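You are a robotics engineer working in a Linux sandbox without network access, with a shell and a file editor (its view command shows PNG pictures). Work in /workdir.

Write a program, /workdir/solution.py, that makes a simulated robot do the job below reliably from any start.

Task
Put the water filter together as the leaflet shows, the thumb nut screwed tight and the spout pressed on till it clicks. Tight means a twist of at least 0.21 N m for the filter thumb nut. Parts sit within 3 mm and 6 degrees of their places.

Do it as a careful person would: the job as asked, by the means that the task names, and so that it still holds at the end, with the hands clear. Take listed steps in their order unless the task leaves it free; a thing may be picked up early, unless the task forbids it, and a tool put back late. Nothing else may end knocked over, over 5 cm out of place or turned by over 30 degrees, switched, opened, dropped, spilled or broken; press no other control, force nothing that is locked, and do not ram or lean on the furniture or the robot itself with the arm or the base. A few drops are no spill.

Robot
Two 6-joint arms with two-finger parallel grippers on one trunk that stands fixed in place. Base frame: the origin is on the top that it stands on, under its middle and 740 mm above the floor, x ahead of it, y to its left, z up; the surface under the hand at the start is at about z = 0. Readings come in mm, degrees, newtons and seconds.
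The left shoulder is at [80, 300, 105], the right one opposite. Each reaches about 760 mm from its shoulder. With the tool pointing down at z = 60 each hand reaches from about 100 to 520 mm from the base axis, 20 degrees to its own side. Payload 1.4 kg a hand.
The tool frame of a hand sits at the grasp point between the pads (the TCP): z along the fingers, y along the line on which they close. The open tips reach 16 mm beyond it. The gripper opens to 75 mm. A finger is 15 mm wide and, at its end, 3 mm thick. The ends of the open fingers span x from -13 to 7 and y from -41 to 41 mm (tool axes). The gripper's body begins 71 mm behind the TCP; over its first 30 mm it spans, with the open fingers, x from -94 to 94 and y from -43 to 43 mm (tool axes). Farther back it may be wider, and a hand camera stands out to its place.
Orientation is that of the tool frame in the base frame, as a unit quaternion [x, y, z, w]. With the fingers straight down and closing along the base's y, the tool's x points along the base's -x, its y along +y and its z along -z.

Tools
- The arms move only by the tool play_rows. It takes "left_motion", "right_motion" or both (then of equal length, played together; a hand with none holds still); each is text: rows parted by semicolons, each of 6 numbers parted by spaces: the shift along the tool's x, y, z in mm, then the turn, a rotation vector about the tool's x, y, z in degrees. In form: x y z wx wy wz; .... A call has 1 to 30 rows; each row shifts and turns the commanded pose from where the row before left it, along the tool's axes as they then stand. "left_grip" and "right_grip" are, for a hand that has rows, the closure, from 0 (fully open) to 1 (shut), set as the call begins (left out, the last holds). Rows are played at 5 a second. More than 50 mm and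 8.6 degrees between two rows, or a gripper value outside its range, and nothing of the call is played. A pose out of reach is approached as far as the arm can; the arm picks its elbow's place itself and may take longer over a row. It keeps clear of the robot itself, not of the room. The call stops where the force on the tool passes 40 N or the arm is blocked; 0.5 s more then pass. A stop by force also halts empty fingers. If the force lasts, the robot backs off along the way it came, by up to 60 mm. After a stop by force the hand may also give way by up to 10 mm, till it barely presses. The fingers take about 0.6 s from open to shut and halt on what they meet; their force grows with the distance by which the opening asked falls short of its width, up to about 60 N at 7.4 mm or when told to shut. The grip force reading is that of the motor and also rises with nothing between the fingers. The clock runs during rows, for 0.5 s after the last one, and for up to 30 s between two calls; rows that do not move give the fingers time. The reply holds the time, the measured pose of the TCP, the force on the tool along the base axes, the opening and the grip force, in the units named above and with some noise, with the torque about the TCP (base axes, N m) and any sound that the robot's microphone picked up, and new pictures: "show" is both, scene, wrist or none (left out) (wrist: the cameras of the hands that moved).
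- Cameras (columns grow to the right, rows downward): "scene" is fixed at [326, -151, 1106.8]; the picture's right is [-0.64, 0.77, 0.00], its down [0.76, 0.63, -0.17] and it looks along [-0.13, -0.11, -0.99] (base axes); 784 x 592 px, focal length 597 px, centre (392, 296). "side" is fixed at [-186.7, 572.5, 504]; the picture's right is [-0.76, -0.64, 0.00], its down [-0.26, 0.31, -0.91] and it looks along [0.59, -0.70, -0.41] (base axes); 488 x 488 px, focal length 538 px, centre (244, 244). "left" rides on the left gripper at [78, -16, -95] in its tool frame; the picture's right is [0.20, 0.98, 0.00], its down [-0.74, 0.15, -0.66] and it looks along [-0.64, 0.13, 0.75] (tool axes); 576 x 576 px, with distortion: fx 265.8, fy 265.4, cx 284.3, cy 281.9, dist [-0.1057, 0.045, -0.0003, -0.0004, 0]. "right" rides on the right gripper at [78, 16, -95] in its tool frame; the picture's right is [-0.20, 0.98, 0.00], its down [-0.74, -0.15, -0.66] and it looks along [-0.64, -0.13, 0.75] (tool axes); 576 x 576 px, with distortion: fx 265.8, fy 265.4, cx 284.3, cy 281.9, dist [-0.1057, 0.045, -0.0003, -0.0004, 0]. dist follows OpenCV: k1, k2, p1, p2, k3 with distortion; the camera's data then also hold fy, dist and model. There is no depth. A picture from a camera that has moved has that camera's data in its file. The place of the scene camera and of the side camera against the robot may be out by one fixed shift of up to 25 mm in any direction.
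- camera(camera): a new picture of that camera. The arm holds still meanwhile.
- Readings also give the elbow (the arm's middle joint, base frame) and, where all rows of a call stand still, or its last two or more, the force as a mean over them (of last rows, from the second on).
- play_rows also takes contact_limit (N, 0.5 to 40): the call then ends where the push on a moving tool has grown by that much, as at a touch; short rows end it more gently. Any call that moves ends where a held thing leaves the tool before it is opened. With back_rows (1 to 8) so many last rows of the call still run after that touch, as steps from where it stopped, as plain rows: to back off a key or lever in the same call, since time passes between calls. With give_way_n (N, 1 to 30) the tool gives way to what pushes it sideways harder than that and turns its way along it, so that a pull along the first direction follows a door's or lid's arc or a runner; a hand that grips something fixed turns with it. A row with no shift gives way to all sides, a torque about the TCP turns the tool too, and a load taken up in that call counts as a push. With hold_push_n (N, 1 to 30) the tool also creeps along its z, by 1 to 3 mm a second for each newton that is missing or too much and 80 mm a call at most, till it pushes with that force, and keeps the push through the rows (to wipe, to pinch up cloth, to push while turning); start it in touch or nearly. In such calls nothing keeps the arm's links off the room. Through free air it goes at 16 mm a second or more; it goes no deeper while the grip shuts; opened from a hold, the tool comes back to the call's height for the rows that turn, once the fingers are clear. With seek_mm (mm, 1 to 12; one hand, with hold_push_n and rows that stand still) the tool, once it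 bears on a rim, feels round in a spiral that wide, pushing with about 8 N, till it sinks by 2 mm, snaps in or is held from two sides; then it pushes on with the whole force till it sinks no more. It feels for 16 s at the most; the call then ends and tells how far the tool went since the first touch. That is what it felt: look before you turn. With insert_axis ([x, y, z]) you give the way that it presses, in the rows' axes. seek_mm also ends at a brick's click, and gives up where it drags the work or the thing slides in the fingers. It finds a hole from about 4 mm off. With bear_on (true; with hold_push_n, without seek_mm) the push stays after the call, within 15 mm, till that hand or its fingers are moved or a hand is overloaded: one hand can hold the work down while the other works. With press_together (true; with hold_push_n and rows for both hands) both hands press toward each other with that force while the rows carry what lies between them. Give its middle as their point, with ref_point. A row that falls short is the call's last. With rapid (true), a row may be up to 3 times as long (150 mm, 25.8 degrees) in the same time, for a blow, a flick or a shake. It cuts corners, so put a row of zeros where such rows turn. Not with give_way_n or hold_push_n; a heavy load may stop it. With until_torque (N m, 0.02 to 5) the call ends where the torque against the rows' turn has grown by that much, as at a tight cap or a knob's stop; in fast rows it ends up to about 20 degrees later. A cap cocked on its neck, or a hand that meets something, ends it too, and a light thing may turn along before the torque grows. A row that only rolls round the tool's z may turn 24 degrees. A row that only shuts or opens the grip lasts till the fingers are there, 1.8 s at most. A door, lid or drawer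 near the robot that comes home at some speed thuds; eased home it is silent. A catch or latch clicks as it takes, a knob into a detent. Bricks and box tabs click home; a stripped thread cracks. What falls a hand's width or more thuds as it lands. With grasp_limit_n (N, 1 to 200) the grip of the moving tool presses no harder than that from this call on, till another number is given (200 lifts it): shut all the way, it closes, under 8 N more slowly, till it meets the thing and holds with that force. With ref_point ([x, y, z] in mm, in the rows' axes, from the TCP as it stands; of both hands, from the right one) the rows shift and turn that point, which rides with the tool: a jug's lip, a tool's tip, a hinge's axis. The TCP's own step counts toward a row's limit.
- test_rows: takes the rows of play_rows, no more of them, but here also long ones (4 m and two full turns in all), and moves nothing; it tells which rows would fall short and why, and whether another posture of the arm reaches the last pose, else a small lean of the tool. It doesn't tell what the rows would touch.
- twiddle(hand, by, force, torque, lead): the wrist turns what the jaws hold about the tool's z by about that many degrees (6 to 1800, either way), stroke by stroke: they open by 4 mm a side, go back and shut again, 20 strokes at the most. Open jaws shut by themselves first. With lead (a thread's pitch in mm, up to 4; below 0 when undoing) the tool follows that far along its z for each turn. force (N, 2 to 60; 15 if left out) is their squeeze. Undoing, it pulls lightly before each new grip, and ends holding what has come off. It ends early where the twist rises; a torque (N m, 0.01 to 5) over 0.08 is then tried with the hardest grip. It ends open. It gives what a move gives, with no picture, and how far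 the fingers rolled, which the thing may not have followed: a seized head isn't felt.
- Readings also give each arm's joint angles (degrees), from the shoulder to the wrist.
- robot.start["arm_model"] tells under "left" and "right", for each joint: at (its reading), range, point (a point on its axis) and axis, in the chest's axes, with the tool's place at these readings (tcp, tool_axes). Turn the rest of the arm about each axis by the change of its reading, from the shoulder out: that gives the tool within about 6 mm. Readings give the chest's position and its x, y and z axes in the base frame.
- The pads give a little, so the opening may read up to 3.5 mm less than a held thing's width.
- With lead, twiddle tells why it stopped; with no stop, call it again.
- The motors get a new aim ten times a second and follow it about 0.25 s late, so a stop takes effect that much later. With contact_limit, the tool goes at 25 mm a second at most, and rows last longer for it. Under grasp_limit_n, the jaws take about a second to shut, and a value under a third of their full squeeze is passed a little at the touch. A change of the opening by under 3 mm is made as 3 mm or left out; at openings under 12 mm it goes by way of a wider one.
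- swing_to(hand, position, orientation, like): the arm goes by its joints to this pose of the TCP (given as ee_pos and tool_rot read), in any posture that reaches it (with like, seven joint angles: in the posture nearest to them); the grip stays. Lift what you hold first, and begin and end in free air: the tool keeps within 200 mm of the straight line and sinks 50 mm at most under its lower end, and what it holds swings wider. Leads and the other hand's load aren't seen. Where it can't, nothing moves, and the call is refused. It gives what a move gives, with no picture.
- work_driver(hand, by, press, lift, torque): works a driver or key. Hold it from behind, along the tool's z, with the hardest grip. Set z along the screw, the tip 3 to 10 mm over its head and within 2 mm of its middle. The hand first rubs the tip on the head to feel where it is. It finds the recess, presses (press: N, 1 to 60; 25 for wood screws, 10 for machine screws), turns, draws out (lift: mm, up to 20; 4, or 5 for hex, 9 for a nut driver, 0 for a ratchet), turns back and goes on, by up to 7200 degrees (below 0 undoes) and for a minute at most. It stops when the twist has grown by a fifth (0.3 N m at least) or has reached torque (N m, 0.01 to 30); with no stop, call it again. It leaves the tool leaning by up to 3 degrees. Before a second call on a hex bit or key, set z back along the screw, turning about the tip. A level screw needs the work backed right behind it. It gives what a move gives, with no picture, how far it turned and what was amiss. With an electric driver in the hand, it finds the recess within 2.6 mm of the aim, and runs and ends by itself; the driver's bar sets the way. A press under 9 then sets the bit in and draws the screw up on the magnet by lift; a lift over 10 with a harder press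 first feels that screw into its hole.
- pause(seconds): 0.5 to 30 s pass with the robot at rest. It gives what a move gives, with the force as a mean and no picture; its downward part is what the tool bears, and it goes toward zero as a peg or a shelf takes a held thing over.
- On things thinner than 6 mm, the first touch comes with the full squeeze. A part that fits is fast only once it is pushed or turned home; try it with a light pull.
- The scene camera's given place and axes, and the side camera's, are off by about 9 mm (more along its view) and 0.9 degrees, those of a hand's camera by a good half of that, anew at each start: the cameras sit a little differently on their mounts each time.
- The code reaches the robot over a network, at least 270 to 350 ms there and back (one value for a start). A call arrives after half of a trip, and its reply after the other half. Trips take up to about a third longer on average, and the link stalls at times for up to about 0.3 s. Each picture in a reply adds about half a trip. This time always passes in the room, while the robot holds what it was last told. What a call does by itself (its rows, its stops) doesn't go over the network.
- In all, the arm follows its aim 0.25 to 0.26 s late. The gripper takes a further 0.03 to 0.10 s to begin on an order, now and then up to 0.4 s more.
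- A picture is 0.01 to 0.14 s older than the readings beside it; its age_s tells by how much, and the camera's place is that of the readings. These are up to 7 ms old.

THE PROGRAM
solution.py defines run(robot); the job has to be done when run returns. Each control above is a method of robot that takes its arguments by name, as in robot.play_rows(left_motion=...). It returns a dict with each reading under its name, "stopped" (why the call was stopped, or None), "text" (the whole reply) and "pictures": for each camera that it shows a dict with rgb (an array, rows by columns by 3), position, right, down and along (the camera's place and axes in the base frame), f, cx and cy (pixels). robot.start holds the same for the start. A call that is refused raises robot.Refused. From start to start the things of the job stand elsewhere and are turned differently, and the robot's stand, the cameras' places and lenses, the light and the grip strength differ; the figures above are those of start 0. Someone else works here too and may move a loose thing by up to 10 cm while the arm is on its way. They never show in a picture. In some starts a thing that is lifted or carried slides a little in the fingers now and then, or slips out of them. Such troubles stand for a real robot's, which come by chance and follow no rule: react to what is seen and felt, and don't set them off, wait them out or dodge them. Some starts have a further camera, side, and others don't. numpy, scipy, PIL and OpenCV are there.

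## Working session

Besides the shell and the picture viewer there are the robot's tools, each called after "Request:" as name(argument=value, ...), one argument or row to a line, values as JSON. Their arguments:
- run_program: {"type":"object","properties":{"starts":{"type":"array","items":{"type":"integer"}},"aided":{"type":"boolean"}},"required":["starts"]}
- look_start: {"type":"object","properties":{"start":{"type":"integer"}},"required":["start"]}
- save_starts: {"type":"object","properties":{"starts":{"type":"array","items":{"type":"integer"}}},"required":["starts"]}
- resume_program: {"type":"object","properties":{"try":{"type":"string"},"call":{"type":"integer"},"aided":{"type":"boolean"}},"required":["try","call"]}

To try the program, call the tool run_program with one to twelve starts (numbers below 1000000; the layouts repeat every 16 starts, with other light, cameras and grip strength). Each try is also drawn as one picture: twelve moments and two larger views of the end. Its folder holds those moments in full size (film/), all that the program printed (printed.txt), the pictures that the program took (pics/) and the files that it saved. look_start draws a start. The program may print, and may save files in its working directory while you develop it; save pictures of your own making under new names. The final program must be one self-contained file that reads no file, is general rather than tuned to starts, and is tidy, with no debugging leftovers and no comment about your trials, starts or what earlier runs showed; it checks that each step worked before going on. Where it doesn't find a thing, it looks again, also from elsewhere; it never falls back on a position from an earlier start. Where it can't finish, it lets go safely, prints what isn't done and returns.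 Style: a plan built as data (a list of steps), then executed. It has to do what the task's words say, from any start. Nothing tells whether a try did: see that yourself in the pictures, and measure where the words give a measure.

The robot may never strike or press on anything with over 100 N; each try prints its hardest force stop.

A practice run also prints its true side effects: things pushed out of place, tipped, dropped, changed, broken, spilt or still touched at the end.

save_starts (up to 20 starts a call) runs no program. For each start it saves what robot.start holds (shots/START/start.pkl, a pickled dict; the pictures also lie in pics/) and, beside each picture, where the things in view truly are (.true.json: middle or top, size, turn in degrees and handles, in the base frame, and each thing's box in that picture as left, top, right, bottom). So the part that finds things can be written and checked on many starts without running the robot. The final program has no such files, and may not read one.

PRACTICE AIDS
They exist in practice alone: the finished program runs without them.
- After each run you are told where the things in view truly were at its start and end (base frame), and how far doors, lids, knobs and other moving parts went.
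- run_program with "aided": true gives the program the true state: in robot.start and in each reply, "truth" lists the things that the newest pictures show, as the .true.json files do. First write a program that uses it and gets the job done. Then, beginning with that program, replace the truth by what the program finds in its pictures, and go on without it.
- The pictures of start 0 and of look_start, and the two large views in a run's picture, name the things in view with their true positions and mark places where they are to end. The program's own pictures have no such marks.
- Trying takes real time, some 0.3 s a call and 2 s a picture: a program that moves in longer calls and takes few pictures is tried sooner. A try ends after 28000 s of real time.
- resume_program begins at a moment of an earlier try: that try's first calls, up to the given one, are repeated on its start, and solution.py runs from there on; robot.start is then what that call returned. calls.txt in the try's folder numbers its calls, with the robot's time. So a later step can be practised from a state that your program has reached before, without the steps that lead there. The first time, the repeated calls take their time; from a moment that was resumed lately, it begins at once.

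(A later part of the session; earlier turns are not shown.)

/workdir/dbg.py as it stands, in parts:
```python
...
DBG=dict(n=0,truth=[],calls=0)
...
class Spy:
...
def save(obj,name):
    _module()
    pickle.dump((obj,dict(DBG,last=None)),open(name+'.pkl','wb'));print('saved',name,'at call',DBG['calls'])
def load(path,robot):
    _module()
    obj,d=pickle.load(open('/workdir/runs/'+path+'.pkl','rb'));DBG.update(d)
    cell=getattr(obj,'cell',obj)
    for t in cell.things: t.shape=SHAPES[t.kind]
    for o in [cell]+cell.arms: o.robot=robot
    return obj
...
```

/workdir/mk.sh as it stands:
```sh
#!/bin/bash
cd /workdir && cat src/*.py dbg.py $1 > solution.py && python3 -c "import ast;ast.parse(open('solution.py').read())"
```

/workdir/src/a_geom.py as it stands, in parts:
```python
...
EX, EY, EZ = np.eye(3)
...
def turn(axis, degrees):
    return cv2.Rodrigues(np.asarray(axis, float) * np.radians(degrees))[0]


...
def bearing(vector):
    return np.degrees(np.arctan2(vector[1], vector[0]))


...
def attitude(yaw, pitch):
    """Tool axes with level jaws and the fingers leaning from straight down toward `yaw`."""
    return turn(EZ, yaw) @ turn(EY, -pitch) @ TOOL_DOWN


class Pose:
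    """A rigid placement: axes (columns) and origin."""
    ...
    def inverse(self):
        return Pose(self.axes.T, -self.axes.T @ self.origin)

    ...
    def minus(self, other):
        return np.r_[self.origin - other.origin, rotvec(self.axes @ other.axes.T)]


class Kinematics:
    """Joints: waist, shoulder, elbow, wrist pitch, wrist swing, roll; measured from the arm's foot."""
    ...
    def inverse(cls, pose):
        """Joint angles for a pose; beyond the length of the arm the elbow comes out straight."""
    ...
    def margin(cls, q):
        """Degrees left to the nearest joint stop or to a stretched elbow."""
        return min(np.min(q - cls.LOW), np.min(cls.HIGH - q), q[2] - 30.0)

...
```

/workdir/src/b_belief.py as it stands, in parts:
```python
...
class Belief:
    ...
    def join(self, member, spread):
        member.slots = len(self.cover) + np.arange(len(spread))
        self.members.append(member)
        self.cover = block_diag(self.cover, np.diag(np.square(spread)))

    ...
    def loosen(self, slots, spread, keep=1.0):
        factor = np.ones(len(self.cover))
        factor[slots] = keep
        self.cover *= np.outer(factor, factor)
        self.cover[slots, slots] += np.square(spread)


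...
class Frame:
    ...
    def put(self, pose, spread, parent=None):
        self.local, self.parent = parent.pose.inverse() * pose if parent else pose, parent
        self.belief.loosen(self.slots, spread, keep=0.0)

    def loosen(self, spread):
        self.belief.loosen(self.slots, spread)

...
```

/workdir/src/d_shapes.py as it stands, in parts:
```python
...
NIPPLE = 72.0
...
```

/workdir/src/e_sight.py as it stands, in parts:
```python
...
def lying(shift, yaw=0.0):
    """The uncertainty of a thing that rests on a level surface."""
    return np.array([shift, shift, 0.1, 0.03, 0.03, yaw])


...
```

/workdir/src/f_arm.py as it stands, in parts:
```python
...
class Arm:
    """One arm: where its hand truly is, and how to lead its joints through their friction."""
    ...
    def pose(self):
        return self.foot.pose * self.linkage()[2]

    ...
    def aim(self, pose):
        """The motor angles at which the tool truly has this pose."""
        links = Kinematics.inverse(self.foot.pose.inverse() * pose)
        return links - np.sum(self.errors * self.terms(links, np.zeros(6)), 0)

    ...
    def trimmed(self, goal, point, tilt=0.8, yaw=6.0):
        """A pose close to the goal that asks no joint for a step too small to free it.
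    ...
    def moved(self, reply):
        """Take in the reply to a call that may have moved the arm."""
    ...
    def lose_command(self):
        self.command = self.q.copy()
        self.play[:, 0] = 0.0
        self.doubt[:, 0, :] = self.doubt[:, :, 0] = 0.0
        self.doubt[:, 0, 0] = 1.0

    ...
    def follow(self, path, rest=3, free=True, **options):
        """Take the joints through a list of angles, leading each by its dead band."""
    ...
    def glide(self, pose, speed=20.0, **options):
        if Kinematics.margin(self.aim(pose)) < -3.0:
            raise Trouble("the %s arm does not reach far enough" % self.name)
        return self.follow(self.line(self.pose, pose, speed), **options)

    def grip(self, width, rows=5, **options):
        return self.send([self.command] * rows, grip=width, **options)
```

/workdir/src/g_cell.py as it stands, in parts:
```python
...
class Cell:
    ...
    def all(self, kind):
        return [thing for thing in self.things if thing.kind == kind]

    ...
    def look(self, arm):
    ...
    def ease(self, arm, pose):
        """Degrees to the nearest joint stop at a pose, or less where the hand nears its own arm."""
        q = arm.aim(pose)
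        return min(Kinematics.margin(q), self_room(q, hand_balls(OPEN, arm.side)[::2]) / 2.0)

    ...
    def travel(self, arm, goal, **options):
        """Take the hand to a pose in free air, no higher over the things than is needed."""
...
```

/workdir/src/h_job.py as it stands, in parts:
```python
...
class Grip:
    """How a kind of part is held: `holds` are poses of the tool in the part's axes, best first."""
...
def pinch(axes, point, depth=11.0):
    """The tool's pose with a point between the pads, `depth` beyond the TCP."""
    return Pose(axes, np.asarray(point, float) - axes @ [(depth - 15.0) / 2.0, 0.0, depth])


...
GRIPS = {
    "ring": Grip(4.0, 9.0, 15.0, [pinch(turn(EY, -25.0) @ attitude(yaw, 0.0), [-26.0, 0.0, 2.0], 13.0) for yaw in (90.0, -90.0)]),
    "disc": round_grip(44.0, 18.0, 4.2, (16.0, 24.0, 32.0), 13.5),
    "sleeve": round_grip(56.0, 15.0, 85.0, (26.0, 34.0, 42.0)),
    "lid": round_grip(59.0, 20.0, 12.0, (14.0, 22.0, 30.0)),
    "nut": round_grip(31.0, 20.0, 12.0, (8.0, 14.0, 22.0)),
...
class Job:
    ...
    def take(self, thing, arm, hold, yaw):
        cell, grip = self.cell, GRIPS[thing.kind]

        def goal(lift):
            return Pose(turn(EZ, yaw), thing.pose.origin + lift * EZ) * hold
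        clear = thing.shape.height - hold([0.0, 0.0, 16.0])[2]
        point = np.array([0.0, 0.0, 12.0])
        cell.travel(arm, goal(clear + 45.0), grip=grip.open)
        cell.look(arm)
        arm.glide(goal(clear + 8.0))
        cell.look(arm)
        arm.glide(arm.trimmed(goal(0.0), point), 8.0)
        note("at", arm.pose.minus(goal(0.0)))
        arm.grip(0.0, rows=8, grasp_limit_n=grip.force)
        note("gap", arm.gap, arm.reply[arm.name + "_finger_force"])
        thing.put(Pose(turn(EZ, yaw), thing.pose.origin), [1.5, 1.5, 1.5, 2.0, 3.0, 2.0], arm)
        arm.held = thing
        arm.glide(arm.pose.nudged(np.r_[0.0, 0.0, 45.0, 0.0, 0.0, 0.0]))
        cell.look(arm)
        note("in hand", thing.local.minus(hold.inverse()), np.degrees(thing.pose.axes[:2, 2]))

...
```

Request:
resume_program(
  try="016_start0",
  call=213,
  aided=true,
)

```text
start 0: the program ran to its end; ended at 583 s after 15 calls; force stops 0; side effects: none; picture: runs/017_start0/film.png
truly, at the start (base frame, mm): filter base middle [348.0, -243.0, 82.0], turned -57.0 degrees; seal ring middle [220.0, 124.0, 15.0], turned -89.0 degrees; strainer disc middle [260.0, -472.0, 17.0], turned -90.0 degrees; carbon cartridge middle [380.0, -540.0, 21.0], turned -90.0 degrees; strainer disc middle [260.0, -540.0, 17.0], turned -90.0 degrees; resin cartridge middle [380.0, -608.0, 21.0], turned -90.0 degrees; strainer disc middle [260.0, -608.0, 17.0], turned -90.0 degrees; mineral cartridge middle [380.0, -472.0, 21.0], turned -90.0 degrees; filter sleeve middle [380.0, 127.0, 64.0], turned -89.0 degrees; filter lid middle [296.0, 70.0, 14.0], turned -89.0 degrees; filter thumb nut middle [222.0, 14.0, 16.0], turned -89.0 degrees; filter spout middle [360.0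, 12.0, 66.0], turned -179.0 degrees; cartridge tray middle [330.0, -540.0, 9.0], turned -90.0 degrees; small washing tub middle [315.0, -780.0, 45.0], turned -90.0 degrees; small yellow t-shirt middle [326.0, -788.0, 36.0], its own corners (two of the hem, then the upper outer ends) [[301.0, -836.0, 5.0], [309.0, -768.0, 5.0], [294.0, -704.0, 5.0], [367.0, -833.0, 5.0]], the middle of its top edge [344.0, -728.0, 40.0], 19% lying open; housing tray middle [296.0, 70.0, 10.0], turned -89.0 degrees
truly, at the end (base frame, mm): filter base middle [348.0, -243.0, 82.0], turned -57.0 degrees; seal ring middle [337.0, -226.0, 24.0], turned -125.0 degrees; strainer disc middle [337.0, -226.0, 25.0], turned -67.0 degrees; carbon cartridge middle [337.0, -226.0, 44.0], turned -74.0 degrees; strainer disc middle [336.0, -226.0, 62.0], turned -82.0 degrees; resin cartridge middle [336.0, -227.0, 81.0], turned -76.0 degrees; strainer disc middle [336.0, -226.0, 99.0], turned -77.0 degrees; mineral cartridge middle [336.0, -226.0, 118.0], turned -78.0 degrees; filter sleeve middle [336.0, -226.0, 84.0], turned -126.0 degrees; filter lid middle [336.0, -226.0, 144.0], turned -132.0 degrees; filter thumb nut middle [337.0, -226.0, 169.0], turned -177.0 degrees; filter spout middle [360.0, 12.0, 66.0], turned -179.0 degrees; filter leaflet middle [598.0, -326.0, 133.0], turned -90.0 degrees; housing tray middle [296.0, 71.0, 10.0], turned -89.0 degrees; cartridge tray middle [330.0, -539.0, 9.0], turned -90.0 degrees
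   to 168 c215 [ -0.3  -0.4 169.7] sd [0.69 0.68 0.55] tilt [0.32 0.62] F [-2.48  0.83 -3.7 ]
   look 68 c216 r jump [-0.1  -0.57  0.02 -0.04  0.07 -0.05] tr10 ba7 ri6 re7 li8 mi8 DI3 di6 DI5 CA3 nu9 sl7 sp8
   to ready c216 [ -0.5  -1.1 169.7] sd [0.48 0.44 0.45] tilt [0.49 0.82] F [-2.15  0.96 -3.9 ]
      yaw 59.0 T [-0.01 -0.07 -0.07] gap 30.8 [([335.0, -228.0, 179.0], -91.0, {'tilt': 1})]
   to 163 c217 [  0.7  -0.5 163.7] sd [0.56 0.45 0.47] tilt [0.62 0.52] F [ 1.74 -0.98  1.9 ]
   to 158 c218 [  1.1   0.1 159.6] sd [0.55 0.53 0.48] tilt [-0.   0.6] F [ 2.33 -0.08  6.  ]
   to 153 c219 [  1.3  -0.  159.3] sd [0.56 0.55 0.48] tilt [-0.05  0.67] F [2.81 0.23 9.1 ]
   look 69 c220 r jump [ 0.05 -0.09  0.13 -0.   -0.02  0.01] tr10 ba8 ri7 re7 li9 mi7 DI3 di9 di6 CA4 nu10 sl6 sp8
   to down c220 [  1.5  -0.  159.4] sd [0.4  0.42 0.41] tilt [-0.05  0.66] F [ 2.49  0.2  10.3 ]
      yaw 64.4 T [-0.05  0.12 -0.12] gap 30.8 [([337.0, -226.0, 169.0], -84.0, {'tilt': 0})]
   look 70 c222 r jump [-0.27  0.24  0.01 -0.01  0.04  0.05] tr10 ba8 RI5 re7 li9 mi8 di7 di7 di8 CA4 nu8 sl7 sp8
   to turn c222 [  1.9  -0.3 159.1] sd [0.51 0.24 0.37] tilt [-0.98 -0.06] F [ 2.68 -1.25  3.8 ]
      yaw 28.6 T [-0.03 -0.03  0.09] gap 30.5 [([337.0, -226.0, 169.0], -119.0, {'tilt': 0})]
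   look 71 c224 r jump [ 0.15  0.46  0.01  0.   -0.04 -0.19] tr10 ba7 ri6 re7 li9 mi8 DI5 di10 di8 ca6 nu7 SL4
   to turn c224 [  1.9  -0.9 158.8] sd [0.47 0.26 0.36] tilt [-0.78  0.18] F [-4.34 -1.09 -1.3 ]
      yaw -1.7 T [-0.14 -0.13  0.12] gap 30.5 [([337.0, -226.0, 169.0], -148.0, {'tilt': 0})]
   look 72 c226 r jump [-0.21  0.12  0.02  0.05 -0.02 -0.07] tr10 ba8 ri7 re7 li9 mi8 DI5 di9 di8 ca5 nu8 sl5
   to turn c226 [  1.5  -1.3 158.6] sd [0.34 0.39 0.36] tilt [-0.74  0.47] F [-3.68 -0.75  0.7 ]
      yaw -31.4 T [-0.11 -0.01  0.07] gap 30.5 [([337.0, -226.0, 169.0], -177.0, {'tilt': 0})]
saved n1 at call 226
   look 73 c228 r jump [-0.07 -0.08 -0.15 -0.04  0.04 -0.02] tr10 ba8 ri7 re8 li9 mi8 di6 di9 di8 CA5 nu8 SL5
[  1.48   1.28 158.48] [-0.68 -0.39]
saved n2 at call 228
```

```bash
cd /workdir && cat > x7.py <<'E'
def run(robot):
    robot=Spy(robot);job=load('017_start0/n2',robot);cell=job.cell;arm=cell.arms[1];nut=cell.all('nut')[0]
    np.set_printoptions(precision=2)
    def tell(tag): print(tag,'nut',job.base.pose.inverse()(nut.pose.origin),'tcp',job.base.pose.inverse()(arm.pose.origin),'q',arm.q,'F',arm.force,'T',arm.torque,'gap',arm.gap,[(t['centre'],t['yaw'],{k:v for k,v in t.items() if k not in('name','centre','yaw','size','box','foot_top_z')}) for t in DBG['truth'] if 'nut' in t['name'] or 'base' in t['name']])
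    yaw=bearing(job.base.pose.origin-arm.stand)
    for pitch in np.arange(0,12,.5):
        goal=pinch(attitude(yaw,pitch),job.base.pose([0,0,158.5+13]),13)
        if Kinematics.margin(arm.aim(goal))>0: break
    print('pitch',pitch)
    arm.glide(goal,10);arm.glide(arm.trimmed(goal,[0,0,13]));print(arm.pose.minus(goal));cell.look(arm);tell('ready')
    save(job,'n3')
    for k in range(5):
        rep=robot.twiddle(hand='right',by=360,force=15,torque=0.3,lead=2.0)
        print(rep['text'] if k==0 else {k:v for k,v in rep.items() if k not in('text','pictures','truth') and not k.startswith(('left_','right_','chest'))})
        arm.moved(rep);arm.lose_command()
        nut.loosen([.2,.2,1.5,.2,.2,0]);job.base.loosen(lying(1,3));cell.look(arm);tell('after')
E
./mk.sh x7.py
```

```text
(no output)
```

Request:
resume_program(
  try="017_start0",
  call=228,
  aided=true,
)

```text
start 0: the program ran to its end; ended at 752 s after 13 calls; force stops 0; side effects: wf sleeve is still touched; wf lid is still touched; picture: runs/018_start0/film.png
truly, at the start (base frame, mm): filter base middle [348.0, -243.0, 82.0], turned -57.0 degrees; seal ring middle [220.0, 124.0, 15.0], turned -89.0 degrees; strainer disc middle [260.0, -472.0, 17.0], turned -90.0 degrees; carbon cartridge middle [380.0, -540.0, 21.0], turned -90.0 degrees; strainer disc middle [260.0, -540.0, 17.0], turned -90.0 degrees; resin cartridge middle [380.0, -608.0, 21.0], turned -90.0 degrees; strainer disc middle [260.0, -608.0, 17.0], turned -90.0 degrees; mineral cartridge middle [380.0, -472.0, 21.0], turned -90.0 degrees; filter sleeve middle [380.0, 127.0, 64.0], turned -89.0 degrees; filter lid middle [296.0, 70.0, 14.0], turned -89.0 degrees; filter thumb nut middle [222.0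, 14.0, 16.0], turned -89.0 degrees; filter spout middle [360.0, 12.0, 66.0], turned -179.0 degrees; cartridge tray middle [330.0, -540.0, 9.0], turned -90.0 degrees; small washing tub middle [315.0, -780.0, 45.0], turned -90.0 degrees; small yellow t-shirt middle [326.0, -788.0, 36.0], its own corners (two of the hem, then the upper outer ends) [[301.0, -836.0, 5.0], [309.0, -768.0, 5.0], [294.0, -704.0, 5.0], [367.0, -833.0, 5.0]], the middle of its top edge [344.0, -728.0, 40.0], 19% lying open; housing tray middle [296.0, 70.0, 10.0], turned -89.0 degrees
truly, at the end (base frame, mm): filter base middle [348.0, -243.0, 82.0], turned -58.0 degrees; seal ring middle [337.0, -226.0, 24.0], turned -124.0 degrees; strainer disc middle [337.0, -226.0, 25.0], turned -67.0 degrees; carbon cartridge middle [337.0, -226.0, 44.0], turned -74.0 degrees; strainer disc middle [336.0, -226.0, 62.0], turned -82.0 degrees; resin cartridge middle [337.0, -226.0, 81.0], turned -76.0 degrees; strainer disc middle [337.0, -225.0, 99.0], turned -77.0 degrees; mineral cartridge middle [337.0, -225.0, 118.0], turned -78.0 degrees; filter sleeve middle [337.0, -225.0, 84.0], turned -120.0 degrees; filter lid middle [337.0, -226.0, 144.0], turned -87.0 degrees; filter thumb nut middle [337.0, -226.0, 169.0], turned 76.0 degrees; filter spout middle [360.0, 12.0, 66.0], turned -179.0 degrees; filter leaflet middle [598.0, -326.0, 133.0], turned -90.0 degrees; cartridge tray middle [330.0, -539.0, 9.0], turned -90.0 degrees; housing tray middle [296.0, 71.0, 10.0], turned -89.0 degrees
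0.0, 0.0, 1.0]]
fingers rolled: 117.0
strokes: 5
stopped: the arm has no room for the strokes
   look 75 c233 r jump [-0.17  0.33 -0.16  0.04  0.03  0.03] tr10 ba7 RI4 re5 li9 DI3 di8 DI3 CA3 nu8 SL4
after nut [  0.57   0.88 158.76] tcp [  1.19  -1.01 175.29] q [   5.16   -1.1    95.16   84.28    1.43 -105.08] F [4.8 0.9 3.1] T [-0.04  0.07  0.03] gap 30.5 [([347.0, -243.0, 82.0], -57.0, {'tilt': 0}), ([337.0, -226.0, 169.0], 78.0, {'tilt': 0})]
  ! 234 twiddle ['the arm has no room for the strokes']
{'stopped': 'the arm has no room for the strokes', 'time': 655.7, 'fingers rolled': 3.0, 'strokes': 3}
   look 76 c235 r jump [-0.03 -0.1   0.02  0.03  0.02 -0.11] tr9 ba8 RI5 RE3 li8 DI1 di8 DI1 CA2 nu8 SL5
after nut [  0.36   0.71 158.61] tcp [  1.8   -2.44 169.86] q [   4.97   -2.64   98.1    83.67    2.45 -117.16] F [5.3 0.3 3.3] T [0.07 0.27 0.07] gap 31.1 [([348.0, -243.0, 82.0], -57.0, {'tilt': 0}), ([337.0, -226.0, 169.0], 77.0, {'tilt': 0})]
  ! 236 twiddle ['the arm has no room for the strokes']
{'stopped': 'the arm has no room for the strokes', 'time': 691.7, 'fingers rolled': 3.0, 'strokes': 3}
   look 77 c237 r jump [-0.    0.06  0.03 -0.03 -0.01  0.06] tr10 ba8 ri2 RE4 li4 DI2 DI1 CA2 nu8 SL4
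after nut [  0.11   0.54 159.  ] tcp [  2.68  -3.39 165.44] q [   4.16   -2.33   98.97   83.32    3.44 -117.01] F [3.7 0.7 2.5] T [-0.05  0.    0.04] gap 56.3 [([348.0, -243.0, 82.0], -57.0, {'tilt': 0}), ([337.0, -226.0, 169.0], 76.0, {'tilt': 0})]
  ! 238 twiddle ['the arm has no room for the strokes']
{'stopped': 'the arm has no room for the strokes', 'time': 720.9, 'fingers rolled': 3.0, 'strokes': 3}
   look 78 c239 r jump [ 0.12  0.12  0.04 -0.01  0.06  0.06] tr10 ba7 ri3 RE4 li9 DI1 di9 DI1 CA2 nu9 SL3
after nut [  0.24   0.53 159.15] tcp [  4.6   -6.47 157.77] q [   3.57   -2.11  100.45   82.72    3.48 -117.05] F [ 3.1 -0.2  0.1] T [ 0.01 -0.07  0.07] gap 56.8 [([348.0, -243.0, 82.0], -57.0, {'tilt': 0}), ([337.0, -226.0, 169.0], 76.0, {'tilt': 0})]
  ! 240 twiddle ['the arm has no room for the strokes']
{'stopped': 'the arm has no room for the strokes', 'time': 750.3, 'fingers rolled': 3.0, 'strokes': 3}
   look 79 c241 r jump [ 0.06  0.05  0.02  0.   -0.02  0.01] tr9 ba7 RI4 RE5 li9 DI1 DI1 CA2 nu9 sl6
after nut [  0.08   0.25 159.69] tcp [  7.22 -10.08 147.62] q [   2.7    -1.45  102.06   81.93    3.69 -117.05] F [2.9 0.4 0.2] T [-0.03 -0.07  0.04] gap 54.3 [([348.0, -243.0, 82.0], -58.0, {'tilt': 0}), ([337.0, -226.0, 169.0], 76.0, {'tilt': 0})]
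```

```bash
cd /workdir && cat > x7.py <<'E'
def run(robot):
    robot=Spy(robot);job=load('017_start0/n2',robot);cell=job.cell;arm=cell.arms[1];nut=cell.all('nut')[0];base=job.base
    np.set_printoptions(precision=2)
    def tell(tag): print(tag,'c%d'%DBG['calls'],'nut',base.pose.inverse()(nut.pose.origin),'baseyaw %.1f'%bearing(base.pose.axes[:,0]),[(t['centre'],t['yaw'],{k:v for k,v in t.items() if k not in('name','centre','yaw','size','box','foot_top_z','tilt')}) for t in DBG['truth'] if 'nut' in t['name'] or 'base' in t['name']])
    rad=bearing(base.pose.origin-arm.stand)
    def at(a,dz=0): return pinch(attitude(rad+a,12),base.pose([0,0,nut.local.origin[2]+12+dz]))
    print([round(Kinematics.margin(arm.aim(at(a)))) for a in range(-110,111,10)])
    for k in range(18):
        a0=bearing(-arm.pose.axes[:,0])-rad
        arm.follow([arm.aim(at(a)) for a in np.linspace(a0,70,int(abs(70-a0)/7)+2)[1:]]+[arm.aim(at(70))],grip=44)
        nut.loosen([.1,.1,.7,.1,.1,0]);base.loosen(lying(.7,2));cell.look(arm);tell('stroke %d'%k)
        save(job,'t%d'%k)
        arm.glide(arm.trimmed(at(70),[0,0,11]))
        arm.grip(0,rows=4,grasp_limit_n=20);T=[]
        for part in np.linspace(70,-70,21)[1:].reshape(4,5):
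            ok=arm.follow([arm.aim(at(a,-2)) for a in part],rest=2,free=False,until_torque=0.35)
            T.append('%.2f(%.0f)'%(arm.torque[2],bearing(-arm.pose.axes[:,0])-rad))
            if not ok: break
        print('   T',' '.join(T),'F',arm.force,'off',base.pose.inverse()(arm.pose([-2,0,11])),arm.gap)
        arm.grip(44,rows=3)
        if not ok: break
    nut.loosen([.1,.1,.7,.1,.1,0]);base.loosen(lying(2,8));cell.look(arm);tell('end')
E
./mk.sh x7.py; sed -i 's/^    print(.   look/    if not DBG.get("quiet"): print('"'"'   look/' dbg.py; sed -i 's/^    np.set_printoptions(precision=2)/    np.set_printoptions(precision=2);DBG["quiet"]=1/' x7.py; ./mk.sh x7.py
```

```text
(no output)
```

Request:
resume_program(
  try="017_start0",
  call=228,
  aided=true,
)

```text
start 0: the program ran to its end; ended at 988 s after 151 calls; force stops 0; side effects: none; picture: runs/019_start0/film.png
truly, at the start (base frame, mm): filter base middle [348.0, -243.0, 82.0], turned -57.0 degrees; seal ring middle [220.0, 124.0, 15.0], turned -89.0 degrees; strainer disc middle [260.0, -472.0, 17.0], turned -90.0 degrees; carbon cartridge middle [380.0, -540.0, 21.0], turned -90.0 degrees; strainer disc middle [260.0, -540.0, 17.0], turned -90.0 degrees; resin cartridge middle [380.0, -608.0, 21.0], turned -90.0 degrees; strainer disc middle [260.0, -608.0, 17.0], turned -90.0 degrees; mineral cartridge middle [380.0, -472.0, 21.0], turned -90.0 degrees; filter sleeve middle [380.0, 127.0, 64.0], turned -89.0 degrees; filter lid middle [296.0, 70.0, 14.0], turned -89.0 degrees; filter thumb nut middle [222.0, 14.0, 16.0], turned -89.0 degrees; filter spout middle [360.0, 12.0, 66.0], turned -179.0 degrees; cartridge tray middle [330.0, -540.0, 9.0], turned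 -90.0 degrees; small washing tub middle [315.0, -780.0, 45.0], turned -90.0 degrees; small yellow t-shirt middle [326.0, -788.0, 36.0], its own corners (two of the hem, then the upper outer ends) [[301.0, -836.0, 5.0], [309.0, -768.0, 5.0], [294.0, -704.0, 5.0], [367.0, -833.0, 5.0]], the middle of its top edge [344.0, -728.0, 40.0], 19% lying open; housing tray middle [296.0, 70.0, 10.0], turned -89.0 degrees
truly, at the end (base frame, mm): filter base middle [341.0, -248.0, 82.0], turned -68.0 degrees; seal ring middle [333.0, -230.0, 24.0], turned -138.0 degrees; strainer disc middle [334.0, -229.0, 26.0], turned -78.0 degrees; carbon cartridge middle [333.0, -230.0, 44.0], turned -84.0 degrees; strainer disc middle [333.0, -230.0, 62.0], turned -93.0 degrees; resin cartridge middle [333.0, -230.0, 81.0], turned -87.0 degrees; strainer disc middle [333.0, -229.0, 99.0], turned -88.0 degrees; mineral cartridge middle [333.0, -229.0, 118.0], turned -89.0 degrees; filter sleeve middle [332.0, -229.0, 84.0], turned -140.0 degrees; filter lid middle [332.0, -229.0, 144.0], turned -147.0 degrees; filter thumb nut middle [333.0, -229.0, 162.0], turned -173.0 degrees; filter spout middle [360.0, 12.0, 66.0], turned -179.0 degrees; filter leaflet middle [598.0, -326.0, 133.0], turned -90.0 degrees; housing tray middle [296.0, 71.0, 10.0], turned -89.0 degrees; cartridge tray middle [330.0, -539.0, 9.0], turned -90.0 degrees; orange flannel middle [30.0, 652.0, 234.0], its own corners [[26.0, 789.0, 144.0], [20.0, 525.0, 144.0], [31.0, 525.0, 149.0], [39.0, 782.0, 149.0]], 8% lying open
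-35) 0.09(-70) F [-2.4  0.3  0.9] off [  0.68   0.24 167.77] 31.1
stroke 8 c302 nut [  0.16   0.68 155.19] baseyaw -57.7 [([348.0, -243.0, 82.0], -57.0, {}), ([337.0, -226.0, 165.0], 148.0, {})]
saved t8 at call 302
   T 0.11(35) 0.13(0) 0.09(-35) 0.11(-70) F [-3.8 -0.3 -1. ] off [  0.76   0.46 167.44] 31.1
stroke 9 c311 nut [  0.17   0.66 154.69] baseyaw -57.5 [([348.0, -243.0, 82.0], -57.0, {}), ([337.0, -226.0, 165.0], 7.0, {})]
saved t9 at call 311
   T 0.09(35) 0.07(-0) 0.09(-35) 0.11(-69) F [-4.7 -0.5 -0.3] off [  1.08   0.41 166.46] 30.5
stroke 10 c320 nut [  0.13   0.69 154.29] baseyaw -57.4 [([348.0, -243.0, 82.0], -57.0, {}), ([337.0, -226.0, 164.0], -131.0, {})]
saved t10 at call 320
   T 0.10(35) 0.10(0) 0.10(-35) 0.12(-70) F [-3.   1.  -0.6] off [  1.49   0.47 166.35] 30.2
stroke 11 c329 nut [  0.13   0.71 153.76] baseyaw -57.5 [([348.0, -243.0, 82.0], -57.0, {}), ([337.0, -226.0, 164.0], 89.0, {})]
saved t11 at call 329
   T 0.09(35) 0.12(-0) 0.11(-35) 0.07(-70) F [-4.1 -1.   1. ] off [  1.18   0.72 165.83] 30.2
stroke 12 c338 nut [  0.09   0.72 153.13] baseyaw -57.6 [([347.0, -243.0, 82.0], -57.0, {}), ([337.0, -226.0, 163.0], -54.0, {})]
saved t12 at call 338
   T 0.11(35) 0.09(-0) 0.10(-35) 0.12(-70) F [-2.9 -0.7 -0.2] off [  0.82   0.5  166.15] 30.5
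stroke 13 c347 nut [  0.1    0.76 152.81] baseyaw -57.5 [([347.0, -243.0, 82.0], -57.0, {}), ([337.0, -226.0, 163.0], 163.0, {})]
saved t13 at call 347
   T 0.08(36) 0.09(0) 0.07(-35) 0.08(-70) F [-4.1  1.   0. ] off [  1.33   0.53 165.58] 30.2
stroke 14 c356 nut [  0.07   0.79 152.11] baseyaw -57.5 [([347.0, -243.0, 82.0], -57.0, {}), ([337.0, -226.0, 162.0], 18.0, {})]
saved t14 at call 356
   T 0.06(35) 0.12(0) 0.20(-34) 0.33(-69) F [-3.6 -0.1  0.3] off [  1.14   0.25 163.37] 30.8
stroke 15 c365 nut [  0.05   0.81 151.67] baseyaw -57.6 [([347.0, -243.0, 82.0], -57.0, {}), ([337.0, -226.0, 162.0], -118.0, {})]
saved t15 at call 365
   T 0.28(36) 0.46(2) 0.11(-35) 0.25(-70) F [-3.9 -1.3  0.2] off [  3.37  -3.18 164.3 ] 31.1
stroke 16 c374 nut [  0.04   0.77 151.56] baseyaw -66.9 [([341.0, -247.0, 82.0], -67.0, {}), ([333.0, -229.0, 162.0], -172.0, {})]
saved t16 at call 374
  ! 377 play_rows ['stopped in row 4 (right hand): the torque grew by the amount asked; the commanded pose is now the measured one']
   T -0.18(58) F [-0.3  0.7  0.6] off [ -2.72   2.82 164.56] 30.8
end c379 nut [  0.04   0.87 151.46] baseyaw -68.3 [([341.0, -248.0, 82.0], -68.0, {}), ([333.0, -229.0, 162.0], -173.0, {})]
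```

```bash
cd /workdir; grep -v saved runs/019_start0/printed.txt | cut -c1-170
```

```text
[-7, -5, -2, 0, 2, 4, 6, 7, 8, 9, 10, 10, 10, 9, 8, 7, 5, 4, 2, 0, -3, -5, -7]
stroke 0 c230 nut [  0.46   0.74 159.34] baseyaw -57.3 [([348.0, -243.0, 82.0], -57.0, {}), ([337.0, -226.0, 169.0], -177.0, {})]
   T 0.14(35) 0.14(0) 0.08(-35) 0.09(-70) F [-4.8 -1.   0.7] off [  1.87  -0.44 169.71] 30.5
stroke 1 c239 nut [  0.31   0.62 158.74] baseyaw -57.5 [([348.0, -243.0, 82.0], -57.0, {}), ([337.0, -226.0, 169.0], 50.0, {})]
   T 0.07(35) 0.12(1) 0.10(-35) 0.09(-70) F [-4.1  0.5  0. ] off [  1.88   0.67 171.24] 30.2
stroke 2 c248 nut [  0.28   0.61 158.4 ] baseyaw -57.5 [([348.0, -243.0, 82.0], -57.0, {}), ([337.0, -226.0, 168.0], -90.0, {})]
   T 0.10(35) 0.09(0) 0.14(-35) 0.07(-70) F [-4.  -1.2  0.4] off [  1.52   0.42 170.86] 30.2
stroke 3 c257 nut [  0.2    0.59 157.82] baseyaw -57.6 [([348.0, -243.0, 82.0], -57.0, {}), ([337.0, -226.0, 168.0], 127.0, {})]
   T 0.09(35) 0.09(0) 0.10(-35) 0.09(-70) F [-4.  -0.3 -3. ] off [  0.88   0.27 168.83] 30.8
stroke 4 c266 nut [  0.21   0.59 157.31] baseyaw -57.7 [([348.0, -243.0, 82.0], -57.0, {}), ([337.0, -226.0, 167.0], -13.0, {})]
   T 0.11(35) 0.15(1) 0.10(-35) 0.11(-70) F [-2.3 -0.6 -0.4] off [  1.14   0.41 167.86] 31.1
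stroke 5 c275 nut [  0.17   0.6  156.77] baseyaw -57.5 [([348.0, -243.0, 82.0], -57.0, {}), ([337.0, -226.0, 167.0], -152.0, {})]
   T 0.10(35) 0.10(0) 0.14(-35) 0.08(-70) F [-3.5 -0.6 -0.4] off [  0.96   0.16 168.82] 31.4
stroke 6 c284 nut [  0.18   0.61 156.19] baseyaw -57.5 [([348.0, -243.0, 82.0], -57.0, {}), ([337.0, -226.0, 166.0], 67.0, {})]
   T 0.09(35) 0.14(0) 0.07(-35) 0.07(-70) F [-3.2 -0.2 -0.1] off [  0.63   0.33 168.51] 31.4
stroke 7 c293 nut [  0.17   0.62 155.61] baseyaw -57.5 [([348.0, -243.0, 82.0], -57.0, {}), ([337.0, -226.0, 166.0], -74.0, {})]
   T 0.12(35) 0.09(0) 0.10(-35) 0.09(-70) F [-2.4  0.3  0.9] off [  0.68   0.24 167.77] 31.1
stroke 8 c302 nut [  0.16   0.68 155.19] baseyaw -57.7 [([348.0, -243.0, 82.0], -57.0, {}), ([337.0, -226.0, 165.0], 148.0, {})]
   T 0.11(35) 0.13(0) 0.09(-35) 0.11(-70) F [-3.8 -0.3 -1. ] off [  0.76   0.46 167.44] 31.1
stroke 9 c311 nut [  0.17   0.66 154.69] baseyaw -57.5 [([348.0, -243.0, 82.0], -57.0, {}), ([337.0, -226.0, 165.0], 7.0, {})]
   T 0.09(35) 0.07(-0) 0.09(-35) 0.11(-69) F [-4.7 -0.5 -0.3] off [  1.08   0.41 166.46] 30.5
stroke 10 c320 nut [  0.13   0.69 154.29] baseyaw -57.4 [([348.0, -243.0, 82.0], -57.0, {}), ([337.0, -226.0, 164.0], -131.0, {})]
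   T 0.10(35) 0.10(0) 0.10(-35) 0.12(-70) F [-3.   1.  -0.6] off [  1.49   0.47 166.35] 30.2
stroke 11 c329 nut [  0.13   0.71 153.76] baseyaw -57.5 [([348.0, -243.0, 82.0], -57.0, {}), ([337.0, -226.0, 164.0], 89.0, {})]
   T 0.09(35) 0.12(-0) 0.11(-35) 0.07(-70) F [-4.1 -1.   1. ] off [  1.18   0.72 165.83] 30.2
stroke 12 c338 nut [  0.09   0.72 153.13] baseyaw -57.6 [([347.0, -243.0, 82.0], -57.0, {}), ([337.0, -226.0, 163.0], -54.0, {})]
   T 0.11(35) 0.09(-0) 0.10(-35) 0.12(-70) F [-2.9 -0.7 -0.2] off [  0.82   0.5  166.15] 30.5
stroke 13 c347 nut [  0.1    0.76 152.81] baseyaw -57.5 [([347.0, -243.0, 82.0], -57.0, {}), ([337.0, -226.0, 163.0], 163.0, {})]
   T 0.08(36) 0.09(0) 0.07(-35) 0.08(-70) F [-4.1  1.   0. ] off [  1.33   0.53 165.58] 30.2
stroke 14 c356 nut [  0.07   0.79 152.11] baseyaw -57.5 [([347.0, -243.0, 82.0], -57.0, {}), ([337.0, -226.0, 162.0], 18.0, {})]
   T 0.06(35) 0.12(0) 0.20(-34) 0.33(-69) F [-3.6 -0.1  0.3] off [  1.14   0.25 163.37] 30.8
stroke 15 c365 nut [  0.05   0.81 151.67] baseyaw -57.6 [([347.0, -243.0, 82.0], -57.0, {}), ([337.0, -226.0, 162.0], -118.0, {})]
   T 0.28(36) 0.46(2) 0.11(-35) 0.25(-70) F [-3.9 -1.3  0.2] off [  3.37  -3.18 164.3 ] 31.1
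stroke 16 c374 nut [  0.04   0.77 151.56] baseyaw -66.9 [([341.0, -247.0, 82.0], -67.0, {}), ([333.0, -229.0, 162.0], -172.0, {})]
  ! 377 play_rows ['stopped in row 4 (right hand): the torque grew by the amount asked; the commanded pose is now the measured one']
   T -0.18(58) F [-0.3  0.7  0.6] off [ -2.72   2.82 164.56] 30.8
end c379 nut [  0.04   0.87 151.46] baseyaw -68.3 [([341.0, -248.0, 82.0], -68.0, {}), ([333.0, -229.0, 162.0], -173.0, {})]
```

```bash
cd /workdir && for r in 010 015 016 017 018 019; do echo == $r; ls -l --time-style=+%T runs/${r}_start0/*.pkl runs/${r}_start0/solution.py runs/${r}_start0/calls.txt | awk '{print $6,$7}' | sed 's#runs/[^/]*/##' | sort | awk '{printf "%s ",$0} END{print ""}' | cut -c1-900; done; sed -n 356,379p runs/019_start0/calls.txt | tr '\n' ';'
```

```text
== 010
00:00:00 calls.txt 21:14:22 solution.py 21:14:45 v001.pkl 21:14:49 v002.pkl 21:14:53 v003.pkl 21:14:56 v004.pkl 21:15:04 v005.pkl 21:15:08 v006.pkl 21:15:13 v007.pkl 21:15:18 v008.pkl 21:15:21 s1.pkl 21:15:45 self.pkl 
== 015
00:00:00 calls.txt 21:27:26 solution.py 21:27:41 v009.pkl 21:27:44 v010.pkl 21:27:57 v011.pkl 21:28:10 v012.pkl 21:28:17 v013.pkl 21:28:44 p0.pkl 21:28:44 v014.pkl 21:28:51 v015.pkl 21:28:53 v016.pkl 21:29:03 v017.pkl 21:29:10 v018.pkl 21:29:15 v019.pkl 21:29:33 p1.pkl 21:29:33 v020.pkl 21:29:38 v021.pkl 21:29:41 v022.pkl 21:29:53 v023.pkl 21:30:01 v024.pkl 21:30:06 v025.pkl 21:30:30 p2.pkl 21:30:30 v026.pkl 21:30:35 v027.pkl 21:30:38 v028.pkl 21:30:51 v029.pkl 21:30:59 v030.pkl 21:31:03 v031.pkl 21:31:32 p3.pkl 21:31:32 v032.pkl 21:31:37 v033.pkl 21:31:40 v034.pkl 21:31:52 v035.pkl 21:32:00 v036.pkl 21:32:05 v037.pkl 21:32:35 p4.pkl 21:32:35 v038.pkl 21:32:39 v039.pkl 21:32:42 v040.pkl 21:32:52 v041.pkl 21:32:59 v042.pkl 21:33:04 v043.pkl 21:33:24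 p5.pkl 21:33:24 v044.pkl 21:33:28 v045.pkl 21:33:31 v046.pkl 21:33:39 v047.pkl 21:33:46 v048.pkl 21:33:51 v049.pkl 21:34:13 p6.pkl 21:34:13 v
== 016
00:00:00 calls.txt 21:38:15 solution.py 21:44:16 v051.pkl 21:44:20 v052.pkl 21:44:32 v053.pkl 21:44:40 v054.pkl 21:44:46 v055.pkl 21:45:35 p7.pkl 21:45:35 v056.pkl 21:45:41 v057.pkl 21:45:43 v058.pkl 21:45:55 v059.pkl 21:46:02 v060.pkl 21:46:07 v061.pkl 21:46:32 p8.pkl 21:46:32 v062.pkl 21:46:37 v063.pkl 21:46:40 v064.pkl 21:46:50 v065.pkl 21:46:57 v066.pkl 21:47:02 p9.pkl 21:47:02 v067.pkl 
== 017
00:00:00 calls.txt 21:48:12 solution.py 21:50:59 v068.pkl 21:51:37 v069.pkl 21:52:12 v070.pkl 21:52:48 v071.pkl 21:53:26 v072.pkl 21:53:27 n1.pkl 21:53:40 v073.pkl 21:53:41 n2.pkl 
== 018
00:00:00 calls.txt 21:54:21 solution.py 21:57:15 n3.pkl 21:57:15 v074.pkl 21:59:50 v075.pkl 22:03:08 v076.pkl 22:06:43 v077.pkl 22:08:45 v078.pkl 22:10:23 v079.pkl 
== 019
00:00:00 calls.txt 22:14:11 solution.py 22:14:18 v074.pkl 22:14:19 t0.pkl 22:16:01 t1.pkl 22:16:01 v075.pkl 22:18:00 t2.pkl 22:18:00 v076.pkl 22:20:02 t3.pkl 22:20:02 v077.pkl 22:21:41 v078.pkl 22:21:42 t4.pkl 22:23:27 t5.pkl 22:23:27 v079.pkl 22:25:06 t6.pkl 22:25:06 v080.pkl 22:26:56 t7.pkl 22:26:56 v081.pkl 22:28:31 t8.pkl 22:28:31 v082.pkl 22:30:16 t9.pkl 22:30:16 v083.pkl 22:32:06 t10.pkl 22:32:06 v084.pkl 22:34:05 t11.pkl 22:34:05 v085.pkl 22:36:16 v086.pkl 22:36:17 t12.pkl 22:38:15 t13.pkl 22:38:15 v087.pkl 22:40:17 t14.pkl 22:40:17 v088.pkl 22:42:20 t15.pkl 22:42:20 v089.pkl 22:45:32 t16.pkl 22:45:32 v090.pkl 22:46:22 v091.pkl 
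356 927.4 s play_rows;357 930.0 s play_rows;358 932.6 s play_rows;359 935.5 s play_rows;360 937.9 s play_rows;361 940.4 s play_rows;362 942.8 s play_rows;363 944.4 s play_rows;364 950.5 s play_rows;365 951.5 s play_rows;366 954.2 s play_rows;367 956.8 s play_rows;368 960.5 s play_rows;369 963.0 s play_rows;370 965.9 s play_rows;371 969.7 s play_rows;372 971.3 s play_rows;373 977.4 s play_rows;374 978.5 s play_rows;375 981.2 s play_rows;376 983.6 s play_rows;377 985.4 s play_rows;378 987.0 s play_rows;379 988.1 s play_rows;
```

```bash
cd /workdir
for r in 007_start0 007_start7 007_start9 009_start1 009_start3; do ls -l --time-style=+%T runs/$r/ | awk '{print $6}' | grep -v 00:00:00 | sort | sed -n '2p;$p' | tr '\n' ' '; echo $r; done
python3 - <<'E'
import json
for s in range(32):
    T=json.load(open(f'/workdir/shots/{s}/pics/000_scene.true.json'))['things']
    d={t['name']:t for t in T}
    print(s,[d[k]['yaw'] if k in d else None for k in('filter spout','housing tray','filter base')],end='; ')
E
cat >> dbg.py <<'E'
_send=Arm.send
def send(self,commands,*a,**k):
    ok=_send(self,commands,*a,**k)
    with open('joints.pkl','ab') as f: pickle.dump((self.name,DBG['calls'],ok,np.array(commands[-1]),self.q.copy(),self.force,self.torque),f)
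    return ok
Arm.send=send
E
cat > x8.py <<'E'
def run(robot):
    robot=Spy(robot);cell=load('010_start0/s1',robot);job=Job(cell);arm=cell.arms[1];base=job.base
    np.set_printoptions(precision=1)
    sp=cell.all('spout')[0];GRIPS['spout']=Grip(7.6,22,45,[])
    hold=pinch(attitude(180,26),[0,0,92])
    job.take(sp,arm,hold,bearing(sp.pose.axes[:,0]))
    def over(z,yaw):
        return Pose(turn(EZ,yaw),base.pose([NIPPLE,0,z]))*sp.local.inverse()
    def tell(tag):
        p=base.pose.inverse()*sp.pose
        print(tag,'c%d'%DBG['calls'],p.origin-[72,0,0],'tilt',np.degrees(p.axes[:2,2]),'yaw %.1f'%bearing(p.axes[:,0]),'F',arm.force,[(t['centre'],t['yaw'],t.get('tilt'),t['foot_top_z']) for t in DBG['truth'] if 'spout' in t['name']])
    tgt=bearing(base.pose.axes[:,0])
    print([(d,round(min(cell.ease(arm,over(z,tgt+d)) for z in(26,60)))) for d in range(-180,180,20)])
    y=tgt-60
    cell.travel(arm,over(62,y));sp.loosen([.5,.3,.5,.5,2,1]);cell.look(arm);tell('hover')
    def low(z,y,**k): arm.glide(arm.trimmed(over(z,y),sp.local.origin,yaw=2),5,**k)
    low(46,y);cell.look(arm);tell('near');low(44,y);tell('near')
    save(job,'sp1')
    for z in (38,33,28,24):
        low(z,y,free=False);tell(z)
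    cell.look(arm);tell('seen')
    save(job,'sp2')
    arm.grip(28);arm.held=None;sp.put(sp.pose,[1,1,1,2,2,3],base);cell.look(arm);tell('free')
    robot.pause(seconds=1);cell.look(arm);tell('free')
    save(job,'sp3')
E
sed -i 's/thing.put(Pose(turn(EZ, yaw), thing.pose.origin), \[/thing.put(thing.pose if thing.shape.turned else Pose(turn(EZ, yaw), thing.pose.origin), [/' src/h_job.py; ./mk.sh x8.py
```

```text
19:09:27 19:11:47 007_start0
19:09:27 19:11:56 007_start7
19:09:26 19:11:47 007_start9
21:05:54 21:07:56 009_start1
21:05:54 21:07:10 009_start3
0 [-179.0, -89.0, -57.0]; 1 [-172.0, -82.0, 96.0]; 2 [-179.0, -89.0, -25.0]; 3 [-166.0, -76.0, 178.0]; 4 [-163.0, -73.0, -4.0]; 5 [-172.0, -82.0, -20.0]; 6 [-164.0, -74.0, -119.0]; 7 [174.0, -96.0, 78.0]; 8 [175.0, -95.0, -90.0]; 9 [-172.0, -82.0, 83.0]; 10 [177.0, -93.0, -43.0]; 11 [169.0, -101.0, 82.0]; 12 [167.0, -103.0, 136.0]; 13 [172.0, -98.0, -171.0]; 14 [175.0, -95.0, -2.0]; 15 [-180.0, -90.0, 15.0]; 16 [-179.0, -89.0, -57.0]; 17 [-172.0, -82.0, 96.0]; 18 [-179.0, -89.0, -25.0]; 19 [-166.0, -76.0, 178.0]; 20 [-163.0, -73.0, -4.0]; 21 [-172.0, -82.0, -20.0]; 22 [-164.0, -74.0, -119.0]; 23 [174.0, -96.0, 78.0]; 24 [175.0, -95.0, -90.0]; 25 [-172.0, -82.0, 83.0]; 26 [177.0, -93.0, -43.0]; 27 [169.0, -101.0, 82.0]; 28 [167.0, -103.0, 136.0]; 29 [172.0, -98.0, -171.0]; 30 [175.0, -95.0, -2.0]; 31 [-180.0, -90.0, 15.0]; 
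```

Request:
resume_program(
  try="010_start0",
  call=23,
  aided=true,
)

```text
start 0: the program ran to its end; ended at 127 s after 23 calls; force stops 0; side effects: none; picture: runs/020_start0/film.png
truly, at the start (base frame, mm): filter base middle [348.0, -243.0, 82.0], turned -57.0 degrees; seal ring middle [220.0, 124.0, 15.0], turned -89.0 degrees; strainer disc middle [260.0, -472.0, 17.0], turned -90.0 degrees; carbon cartridge middle [380.0, -540.0, 21.0], turned -90.0 degrees; strainer disc middle [260.0, -540.0, 17.0], turned -90.0 degrees; resin cartridge middle [380.0, -608.0, 21.0], turned -90.0 degrees; strainer disc middle [260.0, -608.0, 17.0], turned -90.0 degrees; mineral cartridge middle [380.0, -472.0, 21.0], turned -90.0 degrees; filter sleeve middle [380.0, 127.0, 64.0], turned -89.0 degrees; filter lid middle [296.0, 70.0, 14.0], turned -89.0 degrees; filter thumb nut middle [222.0, 14.0, 16.0], turned -89.0 degrees; filter spout middle [360.0, 12.0, 66.0], turned -179.0 degrees; cartridge tray middle [330.0, -540.0, 9.0], turned -90.0 degrees; small washing tub middle [315.0, -780.0, 45.0], turned -90.0 degrees; small yellow t-shirt middle [326.0, -788.0, 36.0], its own corners (two of the hem, then the upper outer ends) [[301.0, -836.0, 5.0], [309.0, -768.0, 5.0], [294.0, -704.0, 5.0], [367.0, -833.0, 5.0]], the middle of its top edge [344.0, -728.0, 40.0], 19% lying open; housing tray middle [296.0, 70.0, 10.0], turned -89.0 degrees
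truly, at the end (base frame, mm): filter base middle [348.0, -243.0, 82.0], turned -57.0 degrees; seal ring middle [220.0, 124.0, 15.0], turned -89.0 degrees; strainer disc middle [260.0, -472.0, 17.0], turned -90.0 degrees; carbon cartridge middle [380.0, -540.0, 21.0], turned -90.0 degrees; strainer disc middle [260.0, -540.0, 17.0], turned -90.0 degrees; resin cartridge middle [380.0, -608.0, 21.0], turned -90.0 degrees; strainer disc middle [260.0, -608.0, 17.0], turned -90.0 degrees; mineral cartridge middle [380.0, -472.0, 21.0], turned -90.0 degrees; filter sleeve middle [380.0, 127.0, 64.0], turned -89.0 degrees; filter lid middle [296.0, 70.0, 14.0], turned -89.0 degrees; filter thumb nut middle [222.0, 14.0, 16.0], turned -89.0 degrees; filter spout middle [368.0, -303.0, 87.0], turned -115.0 degrees; filter leaflet middle [598.0, -326.0, 133.0], turned -90.0 degrees; cartridge tray middle [330.0, -540.0, 9.0], turned -90.0 degrees; housing tray middle [296.0, 70.0, 10.0], turned -89.0 degrees
   look 9 c26 r jump [ 2.6  0.7  1.3 -0.1 -0.3  0. ] tr9 sl7 sp7
   look 10 c28 r jump [0.1 0.4 0.  0.  0.  0.1] tr9 sl6 sp7
   at [-0.4 -1.  -1.4 -0.4  1.8 -5.2]
   gap 7.0 51.5
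   look 11 c32 r jump [-0.3  0.5  0.   0.1  0.   0. ] tr9 ba8 sl7 sp9
   in hand [-3.1  0.6  0.3 -1.2 -1.3 -1.1] [-0.  -0.7]
[(-180, 12), (-160, 21), (-140, 27), (-120, 29), (-100, 28), (-80, 23), (-60, 15), (-40, 5), (-20, -5), (0, -14), (20, -28), (40, -46), (60, -62), (80, -45), (100, -28), (120, -17), (140, -8), (160, 2)]
   look 12 c34 r jump [-0.3  0.2 -0.  -0.  -0.1  0. ] tr10 ba8 ri7 li10 nu9 sl6 sp9
hover c34 [ 2.7  0.5 64.5] tilt [-0.8 -0.6] yaw -61.5 F [ 5.1 -0.1  2. ] [([368.0, -304.0, 122.0], -118.0, 2, [62.0, 183.0])]
   look 13 c36 r jump [-0.2  0.1  0.   0.  -0.1  0. ] tr10 ba8 ri7 li10 nu9 sl7 sp9
near c36 [ 0.5 -0.8 45.5] tilt [1.2 2. ] yaw -60.5 F [-1.4  0.8 -0.6] [([370.0, -303.0, 104.0], -117.0, 2, [43.0, 164.0])]
near c37 [ 0.4  0.1 44.6] tilt [0.9 1.6] yaw -58.8 F [ 2.5 -0.1  1. ] [([370.0, -303.0, 103.0], -115.0, 1, [42.0, 163.0])]
saved sp1 at call 37
38 c38 [ 0.2 -0.6 37.8] tilt [1.5 2.5] yaw -58.4 F [-1.2 -0.3  0.1] [([371.0, -303.0, 96.0], -114.0, 3, [35.0, 157.0])]
33 c39 [-0.7 -1.  33.1] tilt [-0.1  0.1] yaw -59.3 F [ 3.5 -1.2  2.4] [([367.0, -303.0, 91.0], -115.0, 1, [31.0, 152.0])]
28 c40 [-0.3 -0.5 29.1] tilt [0.3 0.7] yaw -59.3 F [-3.4  0.6  2.4] [([368.0, -303.0, 87.0], -115.0, 0, [27.0, 148.0])]
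24 c41 [ 0.2 -0.5 28.9] tilt [0.1 0.6] yaw -58.5 F [-3.8  1.5  3.3] [([368.0, -303.0, 87.0], -115.0, 0, [27.0, 147.0])]
   look 14 c42 r jump [ 0.1 -0.2  0.1 -0.  -0.1 -0. ] tr10 ba8 ri6 li10 nu9 sl8 sp9
seen c42 [ 0.6 -0.6 28.9] tilt [-0.   0.7] yaw -58.6 F [-3.7  0.9  2.9] [([369.0, -303.0, 87.0], -115.0, 0, [27.0, 147.0])]
saved sp2 at call 42
   look 15 c44 r jump [-0.   0.1  0.   0.  -0.   0. ] tr10 ba8 ri8 li10 nu8 sl7 sp8
free c44 [-0.1  0.7 25. ] tilt [-1.4  3.2] yaw -57.3 F [-1.1 -0.1 -0.3] [([368.0, -303.0, 87.0], -115.0, 0, [27.0, 148.0])]
   look 16 c46 r jump [ 0.   0.1  0.  -0.  -0.   0. ] tr10 ba8 ri8 li10 nu9 sl7 sp8
free c46 [-0.2  0.9 25. ] tilt [-1.4  3.1] yaw -57.3 F [-1.9 -0.6 -0.4] [([368.0, -303.0, 87.0], -115.0, 0, [27.0, 148.0])]
saved sp3 at call 46
```

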